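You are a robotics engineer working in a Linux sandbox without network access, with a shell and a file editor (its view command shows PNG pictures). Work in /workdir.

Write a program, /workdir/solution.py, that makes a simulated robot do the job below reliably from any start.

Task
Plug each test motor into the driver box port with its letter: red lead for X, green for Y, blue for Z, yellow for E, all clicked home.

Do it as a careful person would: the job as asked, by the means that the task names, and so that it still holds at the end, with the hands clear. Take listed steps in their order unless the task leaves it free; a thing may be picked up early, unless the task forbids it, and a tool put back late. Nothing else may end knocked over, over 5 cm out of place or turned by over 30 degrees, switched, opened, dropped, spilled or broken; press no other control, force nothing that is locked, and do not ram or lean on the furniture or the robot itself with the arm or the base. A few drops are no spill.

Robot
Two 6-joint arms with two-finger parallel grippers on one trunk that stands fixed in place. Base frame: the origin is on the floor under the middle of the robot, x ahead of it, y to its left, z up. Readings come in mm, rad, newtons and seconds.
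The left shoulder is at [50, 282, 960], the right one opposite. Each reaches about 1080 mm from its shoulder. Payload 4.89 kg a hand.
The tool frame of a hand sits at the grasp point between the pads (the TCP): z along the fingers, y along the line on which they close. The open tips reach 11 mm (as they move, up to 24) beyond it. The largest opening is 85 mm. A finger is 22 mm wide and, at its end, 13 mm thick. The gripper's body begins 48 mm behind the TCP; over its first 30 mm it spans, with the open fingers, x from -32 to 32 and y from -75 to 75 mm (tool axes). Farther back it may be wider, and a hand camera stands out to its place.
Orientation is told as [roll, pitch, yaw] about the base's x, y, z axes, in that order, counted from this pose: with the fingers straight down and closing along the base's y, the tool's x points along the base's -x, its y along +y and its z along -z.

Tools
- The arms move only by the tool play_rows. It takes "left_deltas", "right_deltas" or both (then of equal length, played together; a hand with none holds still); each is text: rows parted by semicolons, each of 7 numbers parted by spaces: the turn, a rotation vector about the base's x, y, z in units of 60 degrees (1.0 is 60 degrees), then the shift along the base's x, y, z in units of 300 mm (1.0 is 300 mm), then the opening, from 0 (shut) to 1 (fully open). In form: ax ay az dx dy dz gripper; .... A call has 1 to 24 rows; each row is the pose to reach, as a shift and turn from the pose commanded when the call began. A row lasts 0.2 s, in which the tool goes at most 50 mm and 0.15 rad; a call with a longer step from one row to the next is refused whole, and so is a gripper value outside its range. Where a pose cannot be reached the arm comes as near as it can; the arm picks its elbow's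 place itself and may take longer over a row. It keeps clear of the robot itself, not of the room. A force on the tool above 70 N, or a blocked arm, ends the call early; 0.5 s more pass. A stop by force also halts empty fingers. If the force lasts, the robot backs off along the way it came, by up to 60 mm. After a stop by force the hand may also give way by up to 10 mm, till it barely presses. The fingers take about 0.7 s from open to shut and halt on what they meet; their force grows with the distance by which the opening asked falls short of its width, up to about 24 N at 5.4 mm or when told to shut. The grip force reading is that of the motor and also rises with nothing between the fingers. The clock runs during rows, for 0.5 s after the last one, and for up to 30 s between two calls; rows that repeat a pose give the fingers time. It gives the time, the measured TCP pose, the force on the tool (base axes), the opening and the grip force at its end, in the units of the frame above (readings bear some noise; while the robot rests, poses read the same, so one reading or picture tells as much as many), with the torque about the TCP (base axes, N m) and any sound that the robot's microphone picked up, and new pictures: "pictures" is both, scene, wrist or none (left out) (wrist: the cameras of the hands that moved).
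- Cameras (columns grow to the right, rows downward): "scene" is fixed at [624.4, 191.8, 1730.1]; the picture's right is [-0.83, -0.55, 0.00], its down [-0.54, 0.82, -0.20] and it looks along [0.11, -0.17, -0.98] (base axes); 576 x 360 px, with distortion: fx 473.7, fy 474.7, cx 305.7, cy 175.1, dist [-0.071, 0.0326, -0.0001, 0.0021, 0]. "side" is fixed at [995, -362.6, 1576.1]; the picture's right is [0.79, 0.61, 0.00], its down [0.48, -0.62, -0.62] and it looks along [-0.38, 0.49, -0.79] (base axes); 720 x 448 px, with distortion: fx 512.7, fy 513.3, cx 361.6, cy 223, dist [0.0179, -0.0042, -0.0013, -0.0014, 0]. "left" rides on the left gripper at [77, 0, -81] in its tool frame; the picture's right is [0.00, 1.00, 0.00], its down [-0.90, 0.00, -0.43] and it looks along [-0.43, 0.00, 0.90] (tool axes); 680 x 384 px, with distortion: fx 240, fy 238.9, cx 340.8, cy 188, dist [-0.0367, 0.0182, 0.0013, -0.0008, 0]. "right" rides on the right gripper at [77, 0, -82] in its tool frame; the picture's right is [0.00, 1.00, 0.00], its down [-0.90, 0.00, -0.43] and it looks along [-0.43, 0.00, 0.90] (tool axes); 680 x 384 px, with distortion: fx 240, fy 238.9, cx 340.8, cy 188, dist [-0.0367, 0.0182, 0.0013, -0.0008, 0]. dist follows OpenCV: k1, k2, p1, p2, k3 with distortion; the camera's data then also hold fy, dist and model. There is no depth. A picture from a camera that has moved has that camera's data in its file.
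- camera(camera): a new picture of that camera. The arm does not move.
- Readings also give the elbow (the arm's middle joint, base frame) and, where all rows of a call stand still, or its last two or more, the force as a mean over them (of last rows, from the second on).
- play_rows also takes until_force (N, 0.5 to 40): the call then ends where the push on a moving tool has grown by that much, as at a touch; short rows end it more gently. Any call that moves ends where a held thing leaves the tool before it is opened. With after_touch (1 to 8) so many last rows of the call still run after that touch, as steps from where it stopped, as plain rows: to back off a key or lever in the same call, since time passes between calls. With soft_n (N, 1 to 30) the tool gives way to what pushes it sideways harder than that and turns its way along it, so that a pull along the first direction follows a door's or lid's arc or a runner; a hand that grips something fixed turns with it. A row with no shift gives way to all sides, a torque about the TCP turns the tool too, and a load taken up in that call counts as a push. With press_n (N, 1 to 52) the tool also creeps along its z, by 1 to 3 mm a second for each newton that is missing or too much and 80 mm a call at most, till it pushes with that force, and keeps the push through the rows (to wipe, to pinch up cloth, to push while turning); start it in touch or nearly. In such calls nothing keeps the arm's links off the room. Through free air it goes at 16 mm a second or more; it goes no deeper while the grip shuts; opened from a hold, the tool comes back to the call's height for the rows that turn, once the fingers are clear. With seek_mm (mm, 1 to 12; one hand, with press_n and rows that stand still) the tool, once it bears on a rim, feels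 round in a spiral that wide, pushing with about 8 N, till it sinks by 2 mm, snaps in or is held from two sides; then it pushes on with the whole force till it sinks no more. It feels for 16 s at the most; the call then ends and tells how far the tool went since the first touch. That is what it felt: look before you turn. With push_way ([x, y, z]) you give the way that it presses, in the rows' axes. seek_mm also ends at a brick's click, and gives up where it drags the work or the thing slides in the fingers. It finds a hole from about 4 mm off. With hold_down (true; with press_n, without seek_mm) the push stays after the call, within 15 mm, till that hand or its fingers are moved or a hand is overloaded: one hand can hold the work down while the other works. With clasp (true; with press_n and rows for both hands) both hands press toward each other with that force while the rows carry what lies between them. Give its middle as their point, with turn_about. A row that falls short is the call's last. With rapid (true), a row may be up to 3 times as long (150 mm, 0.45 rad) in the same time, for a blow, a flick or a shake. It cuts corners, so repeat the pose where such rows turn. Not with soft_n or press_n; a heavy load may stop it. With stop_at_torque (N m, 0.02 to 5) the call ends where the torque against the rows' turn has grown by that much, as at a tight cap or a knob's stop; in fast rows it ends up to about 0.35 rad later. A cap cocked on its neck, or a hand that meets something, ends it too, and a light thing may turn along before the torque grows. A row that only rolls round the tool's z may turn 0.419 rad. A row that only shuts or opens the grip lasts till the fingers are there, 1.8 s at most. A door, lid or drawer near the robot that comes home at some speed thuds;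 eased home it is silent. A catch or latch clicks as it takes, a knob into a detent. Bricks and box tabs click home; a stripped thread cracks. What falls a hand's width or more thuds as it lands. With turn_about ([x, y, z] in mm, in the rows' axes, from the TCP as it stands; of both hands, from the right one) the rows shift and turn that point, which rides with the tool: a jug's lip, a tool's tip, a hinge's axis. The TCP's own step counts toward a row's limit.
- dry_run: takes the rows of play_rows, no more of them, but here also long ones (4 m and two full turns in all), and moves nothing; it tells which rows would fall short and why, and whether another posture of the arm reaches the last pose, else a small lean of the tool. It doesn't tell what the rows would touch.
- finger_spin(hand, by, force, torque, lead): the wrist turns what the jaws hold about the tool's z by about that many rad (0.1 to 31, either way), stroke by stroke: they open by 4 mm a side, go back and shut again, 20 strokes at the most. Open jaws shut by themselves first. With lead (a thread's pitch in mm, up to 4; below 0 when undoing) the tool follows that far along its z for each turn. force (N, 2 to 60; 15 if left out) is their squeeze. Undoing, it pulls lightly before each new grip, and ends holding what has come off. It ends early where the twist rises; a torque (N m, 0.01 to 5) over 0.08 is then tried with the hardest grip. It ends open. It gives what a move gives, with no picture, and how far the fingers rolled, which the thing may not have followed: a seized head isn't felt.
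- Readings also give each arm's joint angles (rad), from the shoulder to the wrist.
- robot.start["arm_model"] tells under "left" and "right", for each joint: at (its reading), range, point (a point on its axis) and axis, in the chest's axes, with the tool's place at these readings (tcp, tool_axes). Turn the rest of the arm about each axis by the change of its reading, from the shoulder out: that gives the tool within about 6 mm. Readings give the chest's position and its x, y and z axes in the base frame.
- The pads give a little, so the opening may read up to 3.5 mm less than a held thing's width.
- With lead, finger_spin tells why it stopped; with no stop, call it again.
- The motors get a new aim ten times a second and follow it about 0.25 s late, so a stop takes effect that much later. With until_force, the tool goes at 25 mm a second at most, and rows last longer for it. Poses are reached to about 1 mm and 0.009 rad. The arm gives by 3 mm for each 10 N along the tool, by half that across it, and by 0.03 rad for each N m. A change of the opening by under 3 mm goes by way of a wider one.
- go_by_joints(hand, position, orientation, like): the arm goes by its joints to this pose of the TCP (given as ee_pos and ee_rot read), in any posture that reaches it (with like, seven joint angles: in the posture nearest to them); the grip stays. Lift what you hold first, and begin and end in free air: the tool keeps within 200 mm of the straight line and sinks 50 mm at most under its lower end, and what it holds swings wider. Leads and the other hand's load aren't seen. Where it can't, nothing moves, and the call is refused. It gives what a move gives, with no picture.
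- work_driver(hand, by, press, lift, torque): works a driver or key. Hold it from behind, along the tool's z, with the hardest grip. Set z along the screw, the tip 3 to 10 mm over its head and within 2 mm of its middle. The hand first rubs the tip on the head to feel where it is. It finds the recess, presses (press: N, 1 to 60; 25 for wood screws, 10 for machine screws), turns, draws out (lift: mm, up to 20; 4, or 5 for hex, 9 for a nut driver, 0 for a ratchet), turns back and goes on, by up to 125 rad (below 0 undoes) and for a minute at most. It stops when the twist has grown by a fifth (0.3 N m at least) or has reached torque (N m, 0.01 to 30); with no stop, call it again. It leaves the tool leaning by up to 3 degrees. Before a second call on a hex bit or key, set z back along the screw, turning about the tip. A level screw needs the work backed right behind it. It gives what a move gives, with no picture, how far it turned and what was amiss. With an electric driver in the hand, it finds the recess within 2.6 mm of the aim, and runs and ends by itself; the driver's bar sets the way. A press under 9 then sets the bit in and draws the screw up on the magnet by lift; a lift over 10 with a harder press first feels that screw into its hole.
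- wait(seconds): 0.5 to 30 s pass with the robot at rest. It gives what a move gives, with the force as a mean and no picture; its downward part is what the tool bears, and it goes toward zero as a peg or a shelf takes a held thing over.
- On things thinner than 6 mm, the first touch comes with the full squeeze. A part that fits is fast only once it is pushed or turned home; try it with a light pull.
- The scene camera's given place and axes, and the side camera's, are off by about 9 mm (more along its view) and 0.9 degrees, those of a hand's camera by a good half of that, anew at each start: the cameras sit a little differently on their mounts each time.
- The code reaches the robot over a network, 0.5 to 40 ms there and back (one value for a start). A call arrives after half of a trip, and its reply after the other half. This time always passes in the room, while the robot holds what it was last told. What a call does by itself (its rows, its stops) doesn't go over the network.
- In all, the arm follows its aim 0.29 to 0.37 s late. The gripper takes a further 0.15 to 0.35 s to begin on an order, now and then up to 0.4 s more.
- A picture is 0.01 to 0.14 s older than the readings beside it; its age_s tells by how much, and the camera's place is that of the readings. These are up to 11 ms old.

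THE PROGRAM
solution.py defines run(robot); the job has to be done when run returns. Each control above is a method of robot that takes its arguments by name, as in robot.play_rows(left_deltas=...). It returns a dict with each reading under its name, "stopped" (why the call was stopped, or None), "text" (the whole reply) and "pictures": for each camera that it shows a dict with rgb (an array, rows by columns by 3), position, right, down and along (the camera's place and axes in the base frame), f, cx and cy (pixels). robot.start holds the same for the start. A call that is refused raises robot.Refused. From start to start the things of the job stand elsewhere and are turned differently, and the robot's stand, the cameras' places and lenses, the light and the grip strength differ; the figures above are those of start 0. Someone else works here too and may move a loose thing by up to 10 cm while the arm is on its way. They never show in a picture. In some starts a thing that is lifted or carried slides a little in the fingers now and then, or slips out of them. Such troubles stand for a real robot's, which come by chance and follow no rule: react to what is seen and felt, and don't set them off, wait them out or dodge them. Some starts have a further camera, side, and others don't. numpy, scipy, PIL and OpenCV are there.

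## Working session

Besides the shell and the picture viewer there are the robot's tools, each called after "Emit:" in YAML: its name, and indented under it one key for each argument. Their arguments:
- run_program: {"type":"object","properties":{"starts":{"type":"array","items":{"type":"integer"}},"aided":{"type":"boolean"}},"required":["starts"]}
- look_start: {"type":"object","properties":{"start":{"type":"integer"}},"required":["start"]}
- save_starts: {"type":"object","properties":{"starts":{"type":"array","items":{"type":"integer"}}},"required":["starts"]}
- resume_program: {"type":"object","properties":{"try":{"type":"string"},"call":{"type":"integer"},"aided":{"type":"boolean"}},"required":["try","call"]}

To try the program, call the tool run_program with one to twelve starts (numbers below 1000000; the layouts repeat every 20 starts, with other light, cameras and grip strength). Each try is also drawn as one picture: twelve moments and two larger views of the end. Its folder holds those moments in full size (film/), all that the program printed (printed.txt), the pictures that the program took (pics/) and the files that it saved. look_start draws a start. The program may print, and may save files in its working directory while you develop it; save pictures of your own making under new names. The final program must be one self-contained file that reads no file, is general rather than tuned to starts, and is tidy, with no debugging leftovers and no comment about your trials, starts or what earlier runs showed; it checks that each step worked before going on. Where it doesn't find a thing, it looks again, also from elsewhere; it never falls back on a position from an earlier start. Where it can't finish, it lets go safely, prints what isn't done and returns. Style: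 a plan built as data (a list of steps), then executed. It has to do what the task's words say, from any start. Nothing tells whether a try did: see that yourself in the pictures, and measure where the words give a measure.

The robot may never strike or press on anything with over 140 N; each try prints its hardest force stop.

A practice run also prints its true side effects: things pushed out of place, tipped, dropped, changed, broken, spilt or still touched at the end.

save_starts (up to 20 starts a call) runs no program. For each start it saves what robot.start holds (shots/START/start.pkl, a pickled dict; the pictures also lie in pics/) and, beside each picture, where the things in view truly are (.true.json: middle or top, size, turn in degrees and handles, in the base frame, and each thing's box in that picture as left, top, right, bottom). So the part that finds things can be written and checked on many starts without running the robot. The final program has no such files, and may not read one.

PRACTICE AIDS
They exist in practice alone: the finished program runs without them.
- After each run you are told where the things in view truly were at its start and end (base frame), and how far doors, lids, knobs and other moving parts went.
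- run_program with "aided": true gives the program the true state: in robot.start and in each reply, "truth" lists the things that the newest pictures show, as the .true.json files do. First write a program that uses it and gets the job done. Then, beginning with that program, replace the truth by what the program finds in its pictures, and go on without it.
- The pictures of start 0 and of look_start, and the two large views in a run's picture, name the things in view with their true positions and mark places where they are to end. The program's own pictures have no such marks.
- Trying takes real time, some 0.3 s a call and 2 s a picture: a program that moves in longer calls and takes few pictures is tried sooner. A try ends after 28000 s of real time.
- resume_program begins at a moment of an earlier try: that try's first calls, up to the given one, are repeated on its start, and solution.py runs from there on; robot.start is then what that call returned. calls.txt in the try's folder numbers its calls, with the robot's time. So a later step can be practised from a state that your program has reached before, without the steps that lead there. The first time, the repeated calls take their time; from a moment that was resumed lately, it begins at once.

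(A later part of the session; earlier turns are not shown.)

```bash
cd /workdir && cat src/f_grasps.py; cat src/z_debug.py; cat build.sh ed.py sm.sh lg.sh
```

```text
# ---------------------------------------------------------------- where the fingers can go

RIG_BOXES = [((1, -266, 0), (115, 266, 12)), ((0, -81, 0), (71, 81, BOX_TOP))]
RIG_BOXES += [((x0, y - half, 0), (x1, y + half, top)) for y in MOTOR_Y
              for x0, x1, half, top in ((0, 12, 12, 37), (6, 60, 28, 16), (11, 55, 22, 59), (23, 41, 9, 86))]
WORK_AREA = (np.array([-205.0, -285.0]), np.array([-66.0, 315.0]))
LOOP_REACH = -149.0  # no seated lead comes farther out
LANES = (-205.0, -195.0, -186.0, -176.0, -167.0)  # between the loops and the table's edge
BRINK = -218.0  # a plug farther out might fall off the table
SPAN = 378.0  # between a lead's plugs when it is drawn straight
TAUT = 345.0  # between the ends of a cable that draws its far plug along
FAR = np.array([1000.0, 0.0])


@dataclass
class Socket:
    name: str
    colour: str
    y: float
    clicked: bool = False

    @property
    def seat(self):
        """The pose of a plug that is home."""
        return place(-BODY[0], self.y, SOCKET_Z)

    def holds(self, pose):
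        """Whether a plug at this pose has its nose in the socket."""
        return bool((abs(self.seat.inv()(pose.p)) < [8, 4, 5]).all()) and abs(pose.heading) < 20


@dataclass
class Grasp:
    """A way to take hold: `kind` is "sides" or "ends" of a plug, or "cable", which has a `path` to pull along."""
    kind: str
    hand: str
    pose: Pose
    opening: float
    cost: float
    path: list = None


@lru_cache
def hand_points(opening):
    """Points on the outside of a hand, in its own frame."""
    gap = opening / 2
    profile = np.array([(11, gap, 12), (11, gap, 0), (11, gap + 6.5, 0), (11, gap + 6.5, 7), (11, gap + 13, 8),
                        (11, gap + 13, 40), (13, gap + 30, 42), (18, gap + 31, 60), (19, 70, 95), (19, 72, 122)])
    edge = np.vstack([np.linspace(a, b, int(np.linalg.norm(b - a) / 6) + 1, endpoint=False)
                      for a, b in zip(profile, profile[1:])])
    fingers = [edge * [across, side, 1] for across in (-1, -0.33, 0.33, 1) for side in (-1, 1)]
    return np.vstack(fingers + [np.mgrid[-97:56:19.0, -45:46:15.0, 104:105].reshape(3, -1).T])


def distance_to(boxes, points):
    """The least distance from points to boxes; below zero inside one."""
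    boxes = np.array(boxes, float)
    out = np.maximum(boxes[:, None, 0] - points, points - boxes[:, None, 1])
    return (np.linalg.norm(np.maximum(out, 0), axis=2) + np.minimum(out.max(axis=2), 0)).min()


def lowered(pose, opening, floor):
    """The hand's pose moved up or down till its lowest point is at this height."""
    return pose.shifted(EZ * (floor - pose(hand_points(opening))[:, 2].min()))


def levelled(pose):
    """A lying plug's pose without the small tilts that pictures can't tell."""
    pitch = np.degrees(np.arcsin(-pose.R[2, 0]))
    return place(*pose.p[:2], pose.p[2] if pose.p[2] > 8 else BODY[2], pose.heading, pitch if abs(pitch) > 6 else 0)


def beside_rig(pose):
    """Whether a plug lies past an end of the rig's board, so that its cable may run beneath that."""
    return pose.p[0] > -4 and abs(pose.p[1]) > 270 and pose.p[2] < 16


def lift_off(pose):
    """The first poses of a plug that is lifted; beside the rig it is slid out first."""
    path = [pose.shifted([-24 - pose.p[0], 0, 0.5])] if beside_rig(pose) else []
    return path + [((path or [pose])[0] @ place(-4, 0, 0)).shifted([-3, 0, 16])]


def outside(point):
    """How far a place lies outside the work area."""
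    return np.linalg.norm(point[:2] - np.clip(point[:2], *WORK_AREA))


def cheapest(options):
    return min((option for option in options if option), key=lambda option: option.cost, default=None)


class Scene:
    """What the last pictures show of the leads, and the grasps that it leaves room for."""

    def __init__(self, arms, sockets, views, loose):
        self.arms, self.sockets, self.views, self.loose = arms, sockets, views, loose
        self.boxes = RIG_BOXES + [((x0, s.y - half, 0), (0, s.y + half, top)) for s in sockets if s.clicked
                                  for x0, half, top in ((-33, 8, 32), (-50, 3, 27))]
        self.lines, cables = {}, {}
        for colour in TINT:
            ends = self.ends(colour)
            if len(ends) == 2 and self.plugs(colour):
                cables[colour] = trace_cable(views, colour, *(end(CABLE_START) for end in ends))
                self.lines[colour] = np.vstack([ends[0](SPINE[::-1]), cables[colour][::3], ends[1](SPINE)])[:, :2]
        shown = {colour: showing(views, colour, cable) for colour, cable in cables.items() if len(cable) > 20}
        least = {(a, b): shown[a][4:-4][cdist(cables[a][4:-4, :2], self.lines[b]).min(axis=1) < 7].min(initial=1)
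                 for a, b in itertools.permutations(shown, 2)}
        self.under = {(a, b) for a, b in least if least[a, b] < min(0.3, least[b, a] + 0.15)}

    def plugs(self, colour):
        """A lead's loose plugs, from left to right."""
        return sorted((plug for plug in self.loose if plug.colour == colour), key=lambda plug: -plug.pose.p[1])

    def ends(self, colour):
        """The poses of a lead's plugs as far as they are known, the loose ones first."""
        return [plug.pose for plug in self.plugs(colour)] + [s.seat for s in self.sockets
                                                             if s.colour == colour and s.clicked]

    def twin(self, plug):
        """The plug at the other end of a plug's lead, if that one is loose too."""
        return next((other for other in self.plugs(plug.colour) if other is not plug), None)

    def at_brink(self, plug):
        """Whether a loose lead's plug is about to fall off the table, or will be when its cable springs straight."""
        twin = self.twin(plug)
        spring = max(SPAN - 15 - np.linalg.norm(twin.pose.p - plug.pose.p), 0) if twin else 0
        return bool(twin and min(plug.pose.p[0], plug.pose([spring, 0, 0])[0]) < BRINK)

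    def hanging(self, colour):
        """Whether a lead's cable goes over the table's edge with no plug in sight at that end."""
        ends = self.ends(colour)
        return len(ends) == 1 and trace_cable(self.views, colour, ends[0](CABLE_START))[:, 0].min(initial=0) < BRINK - 8

    def parked(self, colour):
        """Whether a lead lies out of the reach of the loops that the others will make."""
        return colour in self.lines and all(x < LOOP_REACH or abs(y) > 260 for x, y in self.lines[colour])

    def tangle(self, colour, others):
        """How much moving a lead would stir the others: those lying on it count, most if its plugs pass over them."""
        over = [self.lines[other].T for other in others if (colour, other) in self.under]
        passed = [((abs(y - plug.pose.p[1]) < 30) & (x < plug.pose.p[0])).any()
                  for x, y in over for plug in self.plugs(colour)]
        return len(over) + 2 * sum(passed) + 2 * sum(self.covered(plug) for plug in self.plugs(colour))

    def lane_for(self, plug):
        """The cost of laying a lead along the table's edge, beginning with this plug, and the plug's place for that.

        The lead is swung about its other plug or drawn along; if it were pushed, that plug would be shoved away.
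        """
        here, there = plug.pose.p[:2], self.twin(plug).pose.p[:2]
        way = np.copysign(1, here[1] - there[1])
        others = [other for other in self.lines if other != plug.colour]
        near = [self.lines[other] for other in others if not self.parked(other)]
        cables, waiting = np.vstack([self.lines[other] for other in others] + [FAR]), np.vstack(near + [FAR])
        bodies = np.vstack([other.pose(SPINE)[:, :2] for other in self.loose if other.colour != plug.colour] + [FAR])
        lane = LANES[-1] - 19 * max(len(near) - 1, 0)

        def across(start, x, length):
            return np.array([x, start[1] + np.sign(length) * np.sqrt(length ** 2 - (x - start[0]) ** 2)])

        def move_cost(start, end):
            spine = place(*end, 0, 90)(SPINE)[:, :2]
            return (2.5 + np.linalg.norm(end - start) / 150 + outside(end) / 3 + max(LANES[1] - end[0], 0) / 10
                    + max(26 - cdist(spine, cables).min(), 0) / 6 + max(36 - cdist(spine, bodies).min(), 0) / 2)

        def chord_cost(a, b):
            chord = np.linspace(a, b, 96)
            return (abs(chord[:, 0].mean() - lane) / 25 + (cdist(chord, cables).min(axis=1) < 10).sum() / 25
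                    + 2 * (cdist(chord, waiting).min() < 5) + 3 * (cdist(chord, bodies).min() < 14))

        options = []
        for x, pull in itertools.product(LANES, range(0, 151, 15)):
            spot = across(there, x, way * (SPAN + pull))
            drawn = there + (spot - there) * pull / (SPAN + pull)
            ends = [across(spot, other_x, -way * SPAN) for other_x in LANES]
            rest = [move_cost(drawn, end) + chord_cost(spot, end) for end in ends]
            if BRINK + 4 < drawn[0] < LOOP_REACH - 9:
                rest.append(chord_cost(spot, drawn) + (move_cost(drawn, drawn) - 2.5 if pull else 0))
            options.append((move_cost(here, spot) + pull / 80 + min(rest), spot))
        cost, spot = min(options, key=lambda option: option[0])
        return cost, place(*spot, BODY[2], np.degrees(np.arctan2(*(spot - there)[::-1])))

    def room(self, pose, opening, but=None):
        """How near a hand at this pose comes to the rig or to a plug other than `but`."""
        points = pose(hand_points(opening))
        near = [plug for plug in self.loose if plug is not but and np.linalg.norm(plug.pose.p - pose.p) < 70]
        return min([distance_to(self.boxes, points)]
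                   + [distance_to([((BOOT_END, -8, -40), (NOSE_TIP, 8, 6))], plug.pose.inv()(points)) for plug in near])

    def covered(self, plug):
        """Whether another lead's cable lies across a plug, where the fingers would catch it."""
        def shows(length, inner, outer, height):
            return cables_at(self.views, plug.colour, levelled(plug.pose), length, inner, outer, height)

        over_an_end = shows((13, 19), 0, 3, 5) or shows((-20, -13), 0, 1, 5)
        return shows((-11, 9), 0, 4, 8) or (over_an_end and shows((-13, 9), 10, 19, 4))

    def by_sides(self, plug, goal, hands=HANDS):
        """The best grasp across a plug's width, for bringing it to a goal."""
        lying = levelled(plug.pose)
        beside = cables_at(self.views, plug.colour, lying, (-14, 12), 10, 20, -4)
        floor = max(lying.p[2] - 4.5, 5.0 if beside else 1.5)
        options = []
        for lean, roll, opening in itertools.product((20, 12, 28), (0, -8, 8), (27.0, 22.0)):
            hold = place(-1.5, 0, 0, 0, -lean, roll)
            pose = lowered(lying @ hold, opening, floor)
            room = self.room(pose, opening, plug)
            for hand in hands if room > 2 else ():
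                strain = max(self.arms.strain(hand, p) for p in (pose, goal @ place(0, 0, 0, 0, -lean)))
                awkward = abs(lean - (12 if beside else 20)) / 20 + abs(roll) / 8 + (opening < 25) / 2 + beside
                crossing = max(-SIDE[hand] * (pose.p[1] + goal.p[1]), 0) / 200
                if strain < 1:
                    options.append(Grasp("sides", hand, pose, opening, awkward + crossing + strain + 4 / room))
        return cheapest(options)

    def resting_cost(self, plug, pose):
        """How unfit a place is for leaving a plug there, to be taken by its sides next."""
        room = min(self.room(lowered(pose @ place(-1.5, 0, 0, 0, -20), 27.0, 1.5), 27.0, plug),
                   *(np.linalg.norm(other.pose.p - pose.p) - 30 for other in self.loose if other is not plug), 12)
        cables = cables_at(self.views, plug.colour, pose, (-20, 20), 0, 22, -4)
        seated = [s for s in self.sockets if s.colour == plug.colour and s.clicked]
        taut = max([np.linalg.norm(pose([BOOT_END, 0, 0]) - [-50, s.y, 0]) - CABLE_LENGTH + 50 for s in seated] + [0])
        strain = min(self.arms.strain(hand, pose @ place(0, 0, 0, 0, -25)) for hand in HANDS)
        twin = self.twin(plug)
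        before, after = (np.linalg.norm(p.p - twin.pose.p) if twin else 0 for p in (plug.pose, pose))
        shove = max(before - after, 0)
        return (12 - room) / 3 + cables + outside(pose.p) / 10 + taut / 5 + shove / 12 + 3 * max(strain - 0.6, 0)

    def by_ends(self, plug, hands=HANDS):
        """The best grasp across a plug's length, with the fingertips resting on its nose and its boot."""
        lying, options = levelled(plug.pose), []
        if any(cables_at(self.views, plug.colour, lying, end, 0, 9, 4) for end in ((13, 22), (-22, -13))):
            return None
        for yaw, lean, back in itertools.product((-90, 90), (0, 7, 14, 21), (0, 3, 6)):
            pose = lying @ place(0, 0, 0, yaw) @ place(-back, 0, 3.3, 0, -lean)
            room = self.room(pose, 32.0, plug)
            for hand in hands if room > 1.2 else ():
                strain = self.arms.strain(hand, pose)
                if strain < 1:
                    cost = lean / 15 + back / 6 + strain + 3 / room + abs(pose.heading) / 90
                    options.append(Grasp("ends", hand, pose, 32.0, cost))
        return cheapest(options)

    def spot_for(self, plug, grasp):
        """A better place to lie for a plug that is held by this grasp; None if the hand can't get to any."""
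        lying = levelled(plug.pose)
        shifts = itertools.product((-115, -100, -85, -70, -55, -40, -25, 0, 25), (-40, -20, 0, 20, 40))
        yaws = (0, -np.sign(lying.heading) * max(abs(lying.heading) - 105, 15))
        spots = [place(lying.p[0] + x, lying.p[1] + y, BODY[2], lying.heading + yaw)
                 for x, y in shifts for yaw in yaws if np.hypot(x, y) > 22 and lying.p[0] + x < WORK_AREA[1][0]]
        spots = [spot for spot in spots if self.arms.strain(grasp.hand, spot @ lying.inv() @ grasp.pose) < 1]
        return min(spots, default=None, key=lambda spot: self.resting_cost(plug, spot)
                   + 0.012 * np.linalg.norm(lying.step_to(spot) * [1, 1, 0, 0, 0, 30]))

    def by_cable(self, plug, cable, skip):
        """The best grasp on a cable (points from its plug on), with a pull that brings the plug to that place."""
        options, twin = [], self.twin(plug)
        for k in range(5, min(len(cable) - 3, 38), 2):
            if twin and twin.pose([5.0 * k + 25, 0, 0])[0] < LANES[1]:
                break
            line = cable[k - 2] - cable[k + 2]
            at = place(*cable[k][:2], BODY[2], np.degrees(np.arctan2(line[1], line[0])))
            if (outside(at.p) > 35 or any(np.linalg.norm(at.p - point) < 15 for point in skip)
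                    or cables_at(self.views, plug.colour, at, (-14, 14), 0, 16, -3)):
                continue
            resting = self.resting_cost(plug, at)
            for hand, about, lean, swerve in itertools.product(HANDS, (0, 180), (0, 12), (0, -25, 25, -50, 50)):
                pose = lowered(at @ place(0, 0, 0, about, -lean), 18.0, 0.5)
                pull = turn(swerve) @ at.R[:, 0] * -(5.0 * k + 25)
                end = Pose(pose.p + pull, turn(swerve) @ pose.R)
                strain = max(self.arms.strain(hand, p) for p in (pose, end))
                if strain < 1 and outside(end.p) < 10 and self.room(pose, 18.0) > 2.5:
                    path = [pose.shifted(14 * EZ), end.shifted(14 * EZ)]
                    if min(distance_to(self.boxes, p(hand_points(18.0))) for p in path) > 2.5:
                        cost = k / 10 + resting + strain + lean / 20 + abs(swerve) / 40 + abs(pose.heading) / 180
                        options.append(Grasp("cable", hand, pose, 18.0, cost, path))
        return cheapest(options)


import pickle, time
np.set_printoptions(precision=1, suppress=True, linewidth=250)
_LOG = open("log.txt", "w"); _REC = []; _A = [None]; _N = [0]
def _say(*a): print(*a, file=_LOG, flush=True)
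def _e(p):
    e = Rotation.from_matrix(p.R).as_euler("xyz", degrees=True)
    return "(%.1f %.1f %.1f|%.0f %.0f %.0f)" % (*p.p, e[2], e[1], e[0])
def _truth(colour=None):
    t = _A[0].reply.get("truth")
    if not t: return []
    t = t["things"] if isinstance(t, dict) else t
    return [(q["name"].split()[0], _A[0].frame.inv() @ place(*q["centre"], q["yaw"] + 90, 90 - q["tilt"]) @ place(-4, 0, 0)) for q in t if "plug" in q["name"] and (not colour or q["name"].startswith(colour))]
def _near(colour, pose):
    T = _truth(colour)
    return "true " + _e(min(T, key=lambda t: np.linalg.norm(t[1].p - pose.p))[1]) if T else ""
def trace(arms, paths, options):
    _A[0] = arms; r = arms.reply; _N[0] += 1
    known = ("time_s", "left_", "right_", "chest", "left joints", "right joints", "stopped in")
    extra = [l[:150] for l in r["text"].split("\n") if l and not l.startswith(known)]
    _say("   #%d %.1f" % (_N[0], r["time_s"]), *["%s%s off %s F%s o%.1f" % (h[0], _e(arms.pose(h)), arms.pose(h).p - paths[h][-1].p, arms.force(h), arms.opening(h)) for h in paths], {k: v for k, v in options.items() if k != "push_way"} or "", (r["stopped"] or "")[:110], extra or "")
    if r.get("pictures"):
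        q = dict(r); q["n"] = _N[0]; _REC.append(q)
def note(kind, *a):
    if kind == "survey":
        _say("survey", "".join(s.name[0] + s.name[-1] for s in a[0].sockets if s.clicked), *["%s(%.0f %.0f %.0f|%.0f)" % (p.colour[0], *p.pose.p, p.pose.heading) for p in a[0].loose], sorted(x[0] + "<" + y[0] for x, y in a[0].under))
        for c, q in _truth():
            if not any(p.colour == c and np.linalg.norm(p.pose.p - q.p) < 4 and abs(wrap(p.pose.heading - q.heading)) < 12 for p in a[0].loose) and not any(s.clicked and np.linalg.norm(s.seat.p - q.p) < 2.5 for s in a[0].sockets):
                _say("  MISMATCH", c, _e(q))
    elif kind == "in hand":
        _say(" in hand", a[0], _e(a[2]), "->", _e(a[3]), _near(a[0], a[3]), "rel", _e(a[1].pose.inv() @ a[3]))
    elif kind == "closer":
        _say(" closer", a[0], _e(a[2]), "->", _e(a[3]), _near(a[0], a[3]), "%.2f %.2f" % a[4:])
    elif kind in ("sides", "ends", "cable"):
        g = a[0]; _say(" " + kind, g and (g.hand, _e(g.pose), g.opening, round(float(g.cost), 2), g.path and _e(g.path[-1])))
    elif kind in ("aim", "pushed", "touched"):
        h = min(HANDS, key=lambda h: np.linalg.norm(_A[0].pose(h).p - a[0].seat.p))
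        _say(" " + kind, _e(a[0].seat.inv() @ _A[0].pose(h) @ a[1]))
    else: _say(kind, *a)
_run = run
def run(robot):
    t = time.time()
    try: _run(robot)
    finally:
        pickle.dump(_REC, open("rec.pkl", "wb"))
        if _A[0]: pickle.dump((_A[0].frame.p, _A[0].frame.R, _A[0].mounts), open("cal.pkl", "wb")); _say("rig", _e(_A[0].frame), "real", round(time.time() - t))
#!/bin/bash
# build.sh dbg | final
cd /workdir
if [ "$1" = final ]; then cat src/[a-y]_*.py | grep -v '#DBG$' > solution.py; else cat src/[a-z]_*.py > solution.py; fi
python -c "import ast;ast.parse(open('solution.py').read())"; wc -l solution.py
def sub(f,a,b,n=1):
    s=open(f).read(); assert s.count(a)>=1,(f,a); assert n!=1 or s.count(a)==1,(f,a,s.count(a)); open(f,'w').write(s.replace(a,b))
def between(f,a,b,new):
    s=open(f).read(); i=s.index(a); j=s.index(b,i) if b else len(s); open(f,'w').write(s[:i]+new+s[j:])
H='src/a_head.py'; B='src/b_rig.py'; C='src/c_leads.py'; F='src/f_grasps.py'; G='src/g_job.py'; A='src/e_arms.py'; Z='src/z_debug.py'
#!/bin/bash
# one-line summary per try plus anomalies
for d in runs/$1_*; do echo "== ${d##*start}: $(grep -c '^survey' $d/log.txt) surveys, $(grep -c '^to ' $d/log.txt) moves, $(grep -c '^ aim' $d/log.txt) aims, $(grep -c '^ ends' $d/log.txt) ends, minx $(grep '^survey' $d/log.txt | grep -oE '\(-[0-9]+' | tr -d '(' | sort -n | head -1) | $(tail -1 $d/printed.txt)"; ./lg.sh $d | grep -E "MISMATCH|pop|thud|left the|^ cable|tip over|reach|limit|step save|None$" | grep -v "^step park" | cut -c1-130 | awk '!s[$0]++' | head -${2:-8}; done
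#!/bin/bash
# compact log: hides routine lines
grep -v -e "^step clear" $1/log.txt | awk '/^   #/{ if ($0 ~ /heard|stopped|held|could|short/) { match($0,/#[0-9]+/); n=substr($0,RSTART,RLENGTH); s=$0; sub(/.*F\[/,"F[",s); gsub(/stopped in row [0-9]+ \((left|right) hand\): /,"",s); gsub(/the force on the tool changed by as much as was asked[^\[]*/,"TOUCH ",s); print "   " n, substr(s,1,170)}; next} {print substr($0,1,230)}'
```

```bash
cd /workdir && cat src/g_job.py
```

```text
# ---------------------------------------------------------------- finding the rig

LOOKOUTS = ((600, 330, 1120, 0, -15), (720, 160, 1120, 0, 0), (520, 420, 1180, 0, -25))
CLOSE_LOOKS = (((-30, 120, 170), (-30, 125, 60, 0, -25), (-45, 160, 90, 40, -10), (-10, 130, 115, -30, -5)),
               ((-15, 140, 190), (-45, 115, 75, 0, -20), (-60, 190, 80, 25, -20), (-20, 120, 130, 10, -5)))
OVERVIEWS = ((-105, 100, 200, 0, 0, -10), (-60, 130, 230, 10, -5, -14), (-150, 110, 170, -10, -10, -12))
WAITING = (-190, 295, 230)


def mirrored(x, y, z, yaw=0.0, pitch=0.0, roll=0.0):
    """A pose for the left hand and its mirror image for the right."""
    return {hand: place(x, SIDE[hand] * y, z, SIDE[hand] * yaw, pitch, SIDE[hand] * roll) for hand in HANDS}


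def view_from(arms, frame, pose, pictures="wrist"):
    """Pictures with both hands at a pose and its mirror image."""
    goals = {hand: [frame @ goal] for hand, goal in mirrored(*pose).items()}
    if all(arms.move(goals, rest=2, pictures=pictures) for _ in range(2)):
        return arms.look(*HANDS)
    return arms.views()


def locate_rig(arms):
    """Find the rig, set the arms' frame on it and calibrate the hand cameras. Gives its sockets, or None."""
    arms.grip = {hand: 4.0 for hand in HANDS}
    views = [view for view in arms.views() if not view.hand]
    for attempt, lookout in enumerate((None,) + LOOKOUTS):
        if lookout:
            views = view_from(arms, arms.frame, lookout, "both")
        score, rough = max(map(spot_box, views), key=lambda spot: spot[0])
        first, *closer = CLOSE_LOOKS[attempt % 2]
        views = view_from(arms, rough, first) if score > 0.6 else []
        result = views and find_rig(views)
        if not result:
            continue
        for pose in closer + [OVERVIEWS[0]]:
            views += view_from(arms, result[0], pose)
        marks = rig_marks()
        result = calibrate(views, *result, marks)
        if result:
            arms.frame, arms.mounts = result
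            return [Socket(f"{name} {mark.letter}", LEAD_OF[mark.letter], mark.middle[1]) for mark in marks
                    for kind, name in (("box top", "port"), ("motor", "motor")) if mark.kind == kind]
    return None


# ---------------------------------------------------------------- the job

@dataclass
class Step:
    """One step of the plan.

    "save" moves a lead's plug back from the table's edge, "park" lays a lead out of the way, "free" makes room for
    the fingers at a socket's plug and "plug" clicks that plug home.
    """
    action: str
    colour: str
    socket: Socket = None


class Job:
    def __init__(self, arms, sockets):
        self.arms, self.sockets = arms, sockets
        self.scene = None
        self.tried = []
        self.begun, self.failed = Counter(), Counter()

    def mate(self, socket):
        """The socket for the same lead's other end."""
        return next(s for s in self.sockets if s.colour == socket.colour and s is not socket)

    def open_sockets(self, colour=None):
        return [s for s in self.sockets if not s.clicked and colour in (None, s.colour)]

    # -------- looking

    def check_seats(self, views):
        """Note which plugs have come out again: those that are gone, and for each pop heard the one farthest out."""
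        seated = [socket for socket in self.sockets if socket.clicked]
        for socket in seated:
            socket.clicked = likeness(views, socket.colour, [socket.seat])[0][0] > 0.35
        still = [socket for socket in seated if socket.clicked]
        unexplained = self.arms.sounds.count("pop") - (len(seated) - len(still))
        self.arms.sounds.clear()
        if unexplained > 0:
            still.sort(key=lambda s: fit_plug(views, s.colour, s.seat, (3, 1, 0.5, 1, 1, 8)).p[0])
            for socket in still[:unexplained]:
                socket.clicked = False

    def survey(self):
        """Find the loose plugs, looking from elsewhere for those that don't show."""
        loose, missing = {}, list(TINT)
        for pose in OVERVIEWS:
            views = view_from(self.arms, place(0, 0, 0), pose)
            if not loose:
                self.check_seats(views)
            for colour in list(missing):
                seated = [s.seat for s in self.sockets if s.colour == colour and s.clicked]
                loose[colour] = max(find_plugs(views, colour, seated), loose.get(colour, []), key=len)
                if len(loose[colour]) + len(seated) == 2:
                    missing.remove(colour)
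            if not missing:
                break
        self.scene = Scene(self.arms, self.sockets, views, [plug for plugs in loose.values() for plug in plugs])
        note("survey", self.scene)  #DBG

    def plug_for(self, socket):
        """The loose plug that goes to a socket: the lead's left one to its left socket."""
        plugs, mate = self.scene.plugs(socket.colour), self.mate(socket)
        leftward = np.sign(socket.y - mate.y)
        if len(plugs) == 1 and not mate.clicked and leftward * plugs[0].pose.R[1, 0] < 0:
            return None
        return max(plugs, default=None, key=lambda plug: 1000 * (socket.holds(plug.pose) - mate.holds(plug.pose))
                   + leftward * plug.pose.p[1])

    def in_hand(self, view, colour, expected):
        """The pose of the held plug in the hand's frame, or None if the picture doesn't show it there."""
        start = view.pose @ expected
        tries = [start @ place(x, 0, z, 0, pitch) for x in range(-8, 9, 2) for z in (0, -3) for pitch in (-12, 0, 12)]
        outline_only = view.whole()
        fill = likeness([outline_only], colour, [start] + tries)[0]
        first = start if fill[0] > fill.max() - 0.15 else tries[int(np.argmax(fill)) - 1]
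        pose = fit_plug([outline_only], colour, first, (2, 0.1, 0.7, 0.3, 4, 0.3), start)
        note("in hand", colour, view, start, pose)  #DBG
        return view.pose.inv() @ pose if likeness([outline_only], colour, [pose])[0][0] > 0.6 else None

    # -------- planning

    def from_the_top(self, colours, action):
        """The leads in an order in which each is moved with little lying on it.

        Among equals, parking begins with the lead that is farthest from the rig and plugging with the nearest.
        """
        def rank(colour):
            x = np.mean([plug.pose.p[0] for plug in self.scene.plugs(colour)] or [0])
            hidden = len(self.scene.ends(colour)) < 2
            return (self.scene.tangle(colour, left) + 4 * (hidden + self.failed[action, colour])
                    + (x if action == "park" else -x) / 300)

        order, left = [], list(colours)
        while left:
            order.append(min(left, key=rank))
            left.remove(order[-1])
        return order

    def waiting(self, ends):
        """The leads that have so many ends still to be plugged in and haven't been given up."""
        return [colour for colour in TINT if len(self.open_sockets(colour)) == ends
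                and self.failed["plug", colour] < 3 and self.begun["plug", colour] < 9]

    def to_save(self):
        """The leads that might fall off the table."""
        return [colour for colour in self.waiting(2) if self.begun["save", colour] < 3
                and any(map(self.scene.at_brink, self.scene.plugs(colour)))]

    def to_park(self):
        """The leads to be laid aside, all but the lowest near the rig, since a seated lead's loop would trap them."""
        near = self.from_the_top([colour for colour in self.waiting(2) if not self.scene.parked(colour)], "park")
        return [colour for colour in near[:-1] if colour in self.scene.lines and self.begun["park", colour] < 3]

    def make_plan(self):
        """The steps that can be foreseen from the last survey."""
        def end_rank(socket):
            plug, other = self.plug_for(socket), self.plug_for(self.mate(socket))
            grasp = plug and self.side_grasp(plug, socket.seat)
            reach = np.linalg.norm(other.pose.p - socket.seat.p) if other else 300
            return (grasp.cost if grasp else 10) + max(reach - 330, 0) / 25 + max(260 - reach, 0) / 100

        if self.to_save():
            return [Step("save", colour) for colour in self.to_save()]
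        urgent = self.waiting(1) + [colour for colour in self.waiting(2) if self.scene.hanging(colour)]
        urgent = [colour for colour in urgent if not self.failed["plug", colour]]
        if self.to_park() and not urgent:
            return [Step("park", colour) for colour in self.to_park()]
        rest = [colour for colour in self.waiting(1) + self.waiting(2) if colour not in urgent]
        near = [colour for colour in rest if not self.scene.parked(colour) and self.failed["plug", colour] < 2]
        far = [colour for colour in rest if colour not in near]
        plan = []
        for colour in urgent + self.from_the_top(near, "plug") + self.from_the_top(far, "plug"):
            ends = sorted(self.open_sockets(colour), key=end_rank)
            plan += [Step(action, colour, socket) for action in ("free", "plug") for socket in ends]
        return plan

    def work(self):
        """Carry out the plan, and make a new one whenever it ends or no longer holds."""
        self.survey()
        plan = self.make_plan()
        while plan:
            for step in plan:
                if not self.do(step):
                    break
            plan = self.make_plan()

    def do(self, step):
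        """Carry out a step; tells if the plan still holds after it."""
        note("step", step.action, step.colour, step.socket and step.socket.name)  #DBG
        self.begun[step.action, step.colour] += 1
        try:
            done = {"save": self.save, "park": self.park, "free": self.free, "plug": self.plug_in}[step.action](step)
        except (self.arms.robot.Refused, ArithmeticError, LookupError, ValueError) as trouble:
            print(f"The step to {step.action} the {step.colour} lead broke off: {trouble}")
            import traceback; traceback.print_exc()  #DBG
            done = False
            self.release()
            self.survey()
        if not done:
            self.failed[step.action, step.colour] += 1
            self.tried.clear()
        lead_finished = not self.open_sockets(step.colour)
        return done and not self.to_save() and not (lead_finished and (self.to_park() or self.waiting(1)))

    # -------- the steps

    def save(self, step):
        """Lay a plug that might fall off the table farther in."""
        for plug in filter(self.scene.at_brink, self.scene.plugs(step.colour)):
            spot = self.scene.lane_for(plug)[1]
            grasp = self.scene.by_sides(plug, spot) or self.scene.by_ends(plug)
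            if grasp:
                self.move_plug(plug, grasp, spot)
                self.survey()
                break
        return not any(map(self.scene.at_brink, self.scene.plugs(step.colour)))

    def park(self, step):
        """Lay a lead along the table's edge; at first go, the plug that is harder to take goes first."""
        def rank(move):
            cost, _, grasp, _ = move
            return cost + (grasp.cost if grasp else 5) * (1 if self.failed["park", step.colour] else -0.7)

        for _ in range(5):
            plugs, moves = self.scene.plugs(step.colour), []
            if len(plugs) < 2 or self.scene.parked(step.colour):
                break
            for plug in [plug for plug in plugs if not BRINK < plug.pose.p[0] < LOOP_REACH - 9] or plugs:
                cost, spot = self.scene.lane_for(plug)
                moves.append((cost, plug, self.side_grasp(plug, spot), spot))
            _, plug, grasp, spot = min(moves, key=rank)
            if grasp:
                self.move_plug(plug, grasp, spot, height=75)
            elif not self.move_aside(plug):
                break
            self.survey()
            if self.to_save():
                break
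        return self.scene.parked(step.colour)

    def free(self, step):
        """Move a socket's plug from the rig's foot, while no seated plug of its own lead hinders that."""
        socket, mate = step.socket, self.mate(step.socket)
        for _ in range(2):
            plug = self.plug_for(socket)
            if plug is None or plug.pose.p[0] < -58 or socket.holds(plug.pose) or mate.clicked:
                break
            if (self.side_grasp(plug, socket.seat) and abs(plug.pose.p[1] - mate.y) > 45) or not self.move_aside(plug):
                break
            self.survey()
        return True

    def plug_in(self, step):
        """Get the lead's plug into a socket, making room for the fingers where they need it."""
        socket = step.socket
        for _ in range(6):
            plug = self.plug_for(socket)
            grasp = plug and self.side_grasp(plug, socket.seat)
            if grasp:
                self.seat(plug, socket, grasp)
            elif not self.make_room(socket.colour, [plug]):
                break
            self.survey()
            if socket.clicked:
                break
        return socket.clicked

    # -------- taking hold

    def untried(self, kind, plug):
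        """Whether this kind of grasp hasn't failed yet on a plug where it lies."""
        return all(k != kind or np.linalg.norm(at - plug.pose.p) > 5 for k, at in self.tried)

    def side_grasp(self, plug, goal):
        return self.untried("sides", plug) and not self.scene.covered(plug) and self.scene.by_sides(plug, goal)

    def hover(self, grasp):
        """Bring a hand over its grasp and the other out of the way. Gives the picture from there."""
        arms, above = self.arms, grasp.pose.shifted(48 * EZ)
        arms.grip[grasp.hand] = grasp.opening
        arms.move({hand: [above.shifted(35 * EZ), above] if hand == grasp.hand else [waiting, waiting]
                   for hand, waiting in mirrored(*WAITING).items()})
        arms.reach(grasp.hand, above, 5.0)
        return arms.look(grasp.hand)[0]

    def look_closer(self, plug, grasp):
        """Correct a plug's pose from over its grasp; tells if it still lies there."""
        views, lying = [self.hover(grasp)], levelled(plug.pose)
        tries = [lying @ place(x, y, 0, yaw) for x in (0, -4, 4) for y in (0, -4, 4) for yaw in (0, -15, 15)]
        pose = fit_plug(views, plug.colour, search_plug(views, plug.colour, tries), (4, 4, 0.7, 3, 3, 15), lying)
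        (fill,), (ends,) = likeness(views, plug.colour, [pose])
        note("closer", plug.colour, views[0], plug.pose, pose, fill, ends)  #DBG
        plug.pose, self.scene.views = pose, views
        return fill > 0.55 and ends > 0.25

    def descend(self, grasp, force, beyond=0.0):
        """Lower the open fingers to a grasp, or some way beyond, till they touch. Tells how far over it they are."""
        arms, hand = self.arms, grasp.hand
        arms.grip[hand] = grasp.opening
        arms.move({hand: [grasp.pose.shifted(z * EZ) for z in (40, 22)]})
        if not arms.reach(hand, grasp.pose.shifted(22 * EZ), 1.2):
            return np.inf
        arms.move({hand: [grasp.pose.shifted(-beyond * EZ)]}, pace=2.5, until_force=force)
        return arms.pose(hand).p[2] - grasp.pose.p[2]

    def shut(self, hand):
        """Shut the fingers; gives the opening that is left."""
        self.arms.set_grip(hand, 0.0, rest=0)
        return self.arms.opening(hand)

    def take(self, plug, grasp, goal):
        """Take hold of a plug where a closer look shows it. Gives its pose in the hand's frame, or None."""
        if not self.look_closer(plug, grasp):
            return None
        hand, by_ends = grasp.hand, grasp.kind == "ends"
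        better = self.scene.by_ends(plug, [hand]) if by_ends else self.scene.by_sides(plug, goal, [hand])
        note(grasp.kind, better)  #DBG
        if better:
            down = self.descend(better, 5.0, 2.0) < 3.5 if by_ends else self.descend(better, 4.0) < 3.5
            width = self.shut(hand) if down else np.inf
            held = self.arms.pose(hand).inv() @ levelled(plug.pose)
            if (18 < width < 26) if by_ends else (14.2 < width < 17.8):
                return held
            if not by_ends and 10.3 < width < 13.7:
                return self.tip_over(plug, better, held)
            self.let_go(hand, better.opening)
        self.tried.append((grasp.kind, plug.pose.p))
        return None

    def let_go(self, hand, opening):
        """Open the fingers and lift them clear."""
        self.arms.set_grip(hand, opening)
        pose = self.arms.pose(hand)
        path = [pose.shifted([-2 * (pose.p[0] > -30), 0, 20]), pose.shifted([-10, 0, 65])]
        self.arms.move({hand: path}, pace=25, rest=0)

    def set_down(self, hand, opening, path=(), **options):
        """Carry what is held along a path, lower it onto whatever lies at its end or where it stops, and let go."""
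        arms = self.arms
        arrived = bool(path) and not arms.move({hand: path}, pace=22, **options)
        if arms.opening(hand) > 1:
            below = lowered(path[-1] if arrived else arms.pose(hand), arms.opening(hand), 1.0)
            arms.move({hand: [below]}, pace=3, rest=0, until_force=2)
        self.let_go(hand, opening)

    def release(self):
        """Set down whatever the hands hold."""
        for hand in HANDS:
            if self.arms.grip[hand] == 0:
                self.set_down(hand, 27.0)

    # -------- moving leads about

    def guard(self, plug, path):
        """Options for carrying a plug along a path: it feels for a snag where that is likely."""
        twin = self.scene.twin(plug)
        tows = twin and max(np.linalg.norm(pose(CABLE_START) - twin.pose(CABLE_START)) for pose in path) > TAUT
        return {"until_force": 8} if tows or beside_rig(plug.pose) else {}

    def move_plug(self, plug, grasp, spot, height=16):
        """Take a plug and lay it down at a spot, in an arc about the lead's other plug."""
        held, twin = self.take(plug, grasp, spot), self.scene.twin(plug)
        if held:
            path, slack = lift_off(levelled(plug.pose)), place(-0.15 * height, 0, height)
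            start = place(*path[-1].p[:2], plug.pose.p[2], plug.pose.heading)
            middle = place(*(start.p + spot.p) / 2, start.heading + wrap(spot.heading - start.heading) / 2)
            if twin:
                first, radius, last = (np.linalg.norm(pose.p - twin.pose.p) for pose in (start, middle, spot))
                middle = middle.shifted((middle.p - twin.pose.p) * ((first + last) / 2 / radius - 1))
            path += [start @ slack, middle @ slack, spot @ slack, spot.shifted(14 * EZ)]
            note("to", spot.p)  #DBG
            self.set_down(grasp.hand, 33.0 if grasp.kind == "ends" else 22.0, [pose @ held.inv() for pose in path],
                          **self.guard(plug, path))

    def tip_over(self, plug, grasp, held):
        """Lay a plug that was taken standing on a narrow side down on a broad one, each time the other way round."""
        start = levelled(plug.pose)
        spot = self.scene.spot_for(plug, grasp) or start
        self.begun["tip", plug.colour] += 1
        way = (-1) ** self.begun["tip", plug.colour]
        ends = [lowered(spot @ place(0, 0, 0, roll=roll * way) @ held.inv(), 20.0, 1.0) for roll in (-48, 48)]
        end = min(ends, key=lambda pose: self.arms.strain(grasp.hand, pose) + pose.R[0, 2] + (pose is ends[1]) / 2
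                  + 9 * (distance_to(self.scene.boxes, pose(hand_points(20.0))) < 15))
        note("tip over", end.p)  #DBG
        lifted = [pose @ held.inv() for pose in lift_off(start) + [spot.shifted(30 * EZ)]]
        self.set_down(grasp.hand, 24.0, lifted + [end.shifted(25 * EZ), end.shifted(10 * EZ)])

    def move_aside(self, plug):
        """Move a plug to a freer place by its sides or its ends. Tells if there was a way to try."""
        grasp = self.side_grasp(plug, plug.pose) or (self.untried("ends", plug) and not self.scene.covered(plug)
                                                     and self.scene.by_ends(plug))
        spot = grasp and self.scene.spot_for(plug, grasp)
        if spot:
            self.move_plug(plug, grasp, spot)
            self.tried.append((grasp.kind, plug.pose.p))
        return bool(spot)

    def make_room(self, colour, plugs):
        """Do the next thing that may help to get at these plugs (None for a hidden one). Tells if there was any."""
        seen = [plug for plug in plugs if plug]
        neighbours = [other for other in self.scene.loose for plug in seen
                      if other not in seen and np.linalg.norm(other.pose.p - plug.pose.p) < 65]
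        if (any(self.move_aside(plug) for plug in seen) or any(self.pull_cable(colour, plug) for plug in plugs)
                or any(self.move_aside(other) for other in neighbours)):
            return True
        for plug in seen:
            grasp = self.untried("sides", plug) and self.scene.by_sides(plug, plug.pose)
            spot = grasp and self.scene.spot_for(plug, grasp)
            if spot:
                self.move_plug(plug, grasp, spot)
                return True
        return False

    def pull_cable(self, colour, plug):
        """Draw a plug out of where it lies, or hides, by its cable. Tells if there was a way to try."""
        ends = sorted(self.scene.ends(colour), key=lambda end: not plug or end is not plug.pose)
        if not ends:
            return False
        cable = trace_cable(self.scene.views, colour, *(end(CABLE_START) for end in ends))[::5 if plug else -5]
        skip = [at for kind, at in self.tried if kind == "cable"]
        grasp = self.scene.by_cable(plug or Plug(colour, ends[0]), cable, skip)
        note("cable", grasp, cable)  #DBG
        if grasp is None:
            return False
        hand, flat = grasp.hand, place(*grasp.pose.p[:2], 2.5, grasp.pose.heading)
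        self.tried.append(("cable", flat.p))
        patch = np.mgrid[-8:9:4.0, -12:12.1:0.5, 0:1][..., 0].T
        shown = agreed(colour_at([self.hover(grasp)], colour, flat(patch))).mean(axis=1)
        if shown.max() > 0.4:
            grasp.pose = grasp.pose.shifted(flat.R @ EY * patch[np.argmax(ndimage.uniform_filter1d(shown, 9)), 0, 1])
            if self.descend(grasp, 2.0, 2.5) < 2.5:
                self.arms.move({hand: [self.arms.pose(hand).shifted(0.8 * EZ)]})
                if 1.0 < self.shut(hand) < 5.5:
                    self.set_down(hand, 16.0, grasp.path, until_force=5)
                    return True
            self.let_go(hand, grasp.opening)
        return True

    # -------- plugging in

    def seat(self, plug, socket, grasp):
        """Take a plug by its sides and click it into its socket; if that fails, lay it down."""
        arms, hand = self.arms, grasp.hand
        held = self.take(plug, grasp, socket.seat)
        if held is None:
            return
        squared = place(held.p[0], 0, held.p[2], 0, np.degrees(np.arcsin(-held.R[2, 0])))
        held = self.in_hand(arms.look(hand)[0], plug.colour, squared)
        if held is None:
            self.tried.append(("sides", plug.pose.p))
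            self.let_go(hand, 23.0)
        elif not socket.holds(plug.pose) and not self.carry(plug, hand, held, socket):
            self.set_down(hand, 23.0)
        else:
            socket.clicked = self.push_home(hand, held, socket)
            if socket.clicked or arms.opening(hand) < 14:
                self.let_go(hand, 23.0)
            else:
                self.set_down(hand, 27.0, [arms.pose(hand).shifted([x, 0, 0]) for x in (-25, -80)])

    def carry(self, plug, hand, held, socket):
        """Bring the held plug before its socket, turned early so that the cable bows away from the rig."""
        start, mate = self.arms.pose(hand) @ held, self.mate(socket)
        y = (start.p[1] + socket.y) / 2
        if mate.clicked:
            y = np.clip(y, mate.y - 225, mate.y + 225)
        path = lift_off(start)
        path += [(path[-1] @ place(-10, 0, 0)).shifted([-5, 0, 30]), place(min(start.p[0], -100), y, 56),
                 place(-75, socket.y, 48), socket.seat.shifted([-24, 0, 6]), socket.seat.shifted([-15, 0, 0])]
        stopped = self.arms.move({hand: [pose @ held.inv() for pose in path]}, pace=28, **self.guard(plug, path))
        return not stopped and self.arms.opening(hand) > 14

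    def push_home(self, hand, held, socket):
        """Feel the held plug into its socket and push it to the end. Tells if it clicked."""
        arms, inward = self.arms, list(self.arms.frame.R[:, 0])
        earlier = list(arms.sounds)
        for attempt in range(2):
            held = self.in_hand(arms.look(hand)[0], socket.colour, held)
            if held is None:
                break
            home = socket.seat @ held.inv()
            if attempt or not socket.holds(arms.pose(hand) @ held):
                arms.reach(hand, home.shifted(-12 * EX), 0.8)
            note("aim", socket, held)  #DBG
            arms.sounds = []
            if arms.move({hand: [home.shifted(-3.5 * EX)]}, pace=0.8, rest=0, until_force=6) and not arms.sounds:
                note("touched", socket, held)  #DBG
                arms.move({hand: [arms.pose(hand)]}, rest=3, press_n=16, seek_mm=5, push_way=inward)
            if arms.opening(hand) > 14:
                missing = max(16 + arms.force(hand)[0], 4)
                arms.move({hand: [arms.pose(hand).shifted(14 * EX)]}, pace=1.0, rest=0, until_force=missing)
            note("pushed", socket, held)  #DBG
            clicked = arms.sounds[-1:] == ["snap"]
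            if clicked or arms.opening(hand) < 14:
                arms.sounds = earlier
                return clicked
            arms.move({hand: [arms.pose(hand).shifted(-9 * EX)]}, pace=3)
        arms.sounds = earlier
        return False


def run(robot):
    arms = Arms(robot)
    sockets = locate_rig(arms)
    if sockets is None:
        print("Not done: the driver box and the motors weren't found, so no lead is plugged in.")
        return
    job = Job(arms, sockets)
    job.work()
    left = ", ".join(socket.name for socket in job.open_sockets())
    print(f"Not done: no plug is clicked home in {left}." if left else "All four leads are clicked home.")
```

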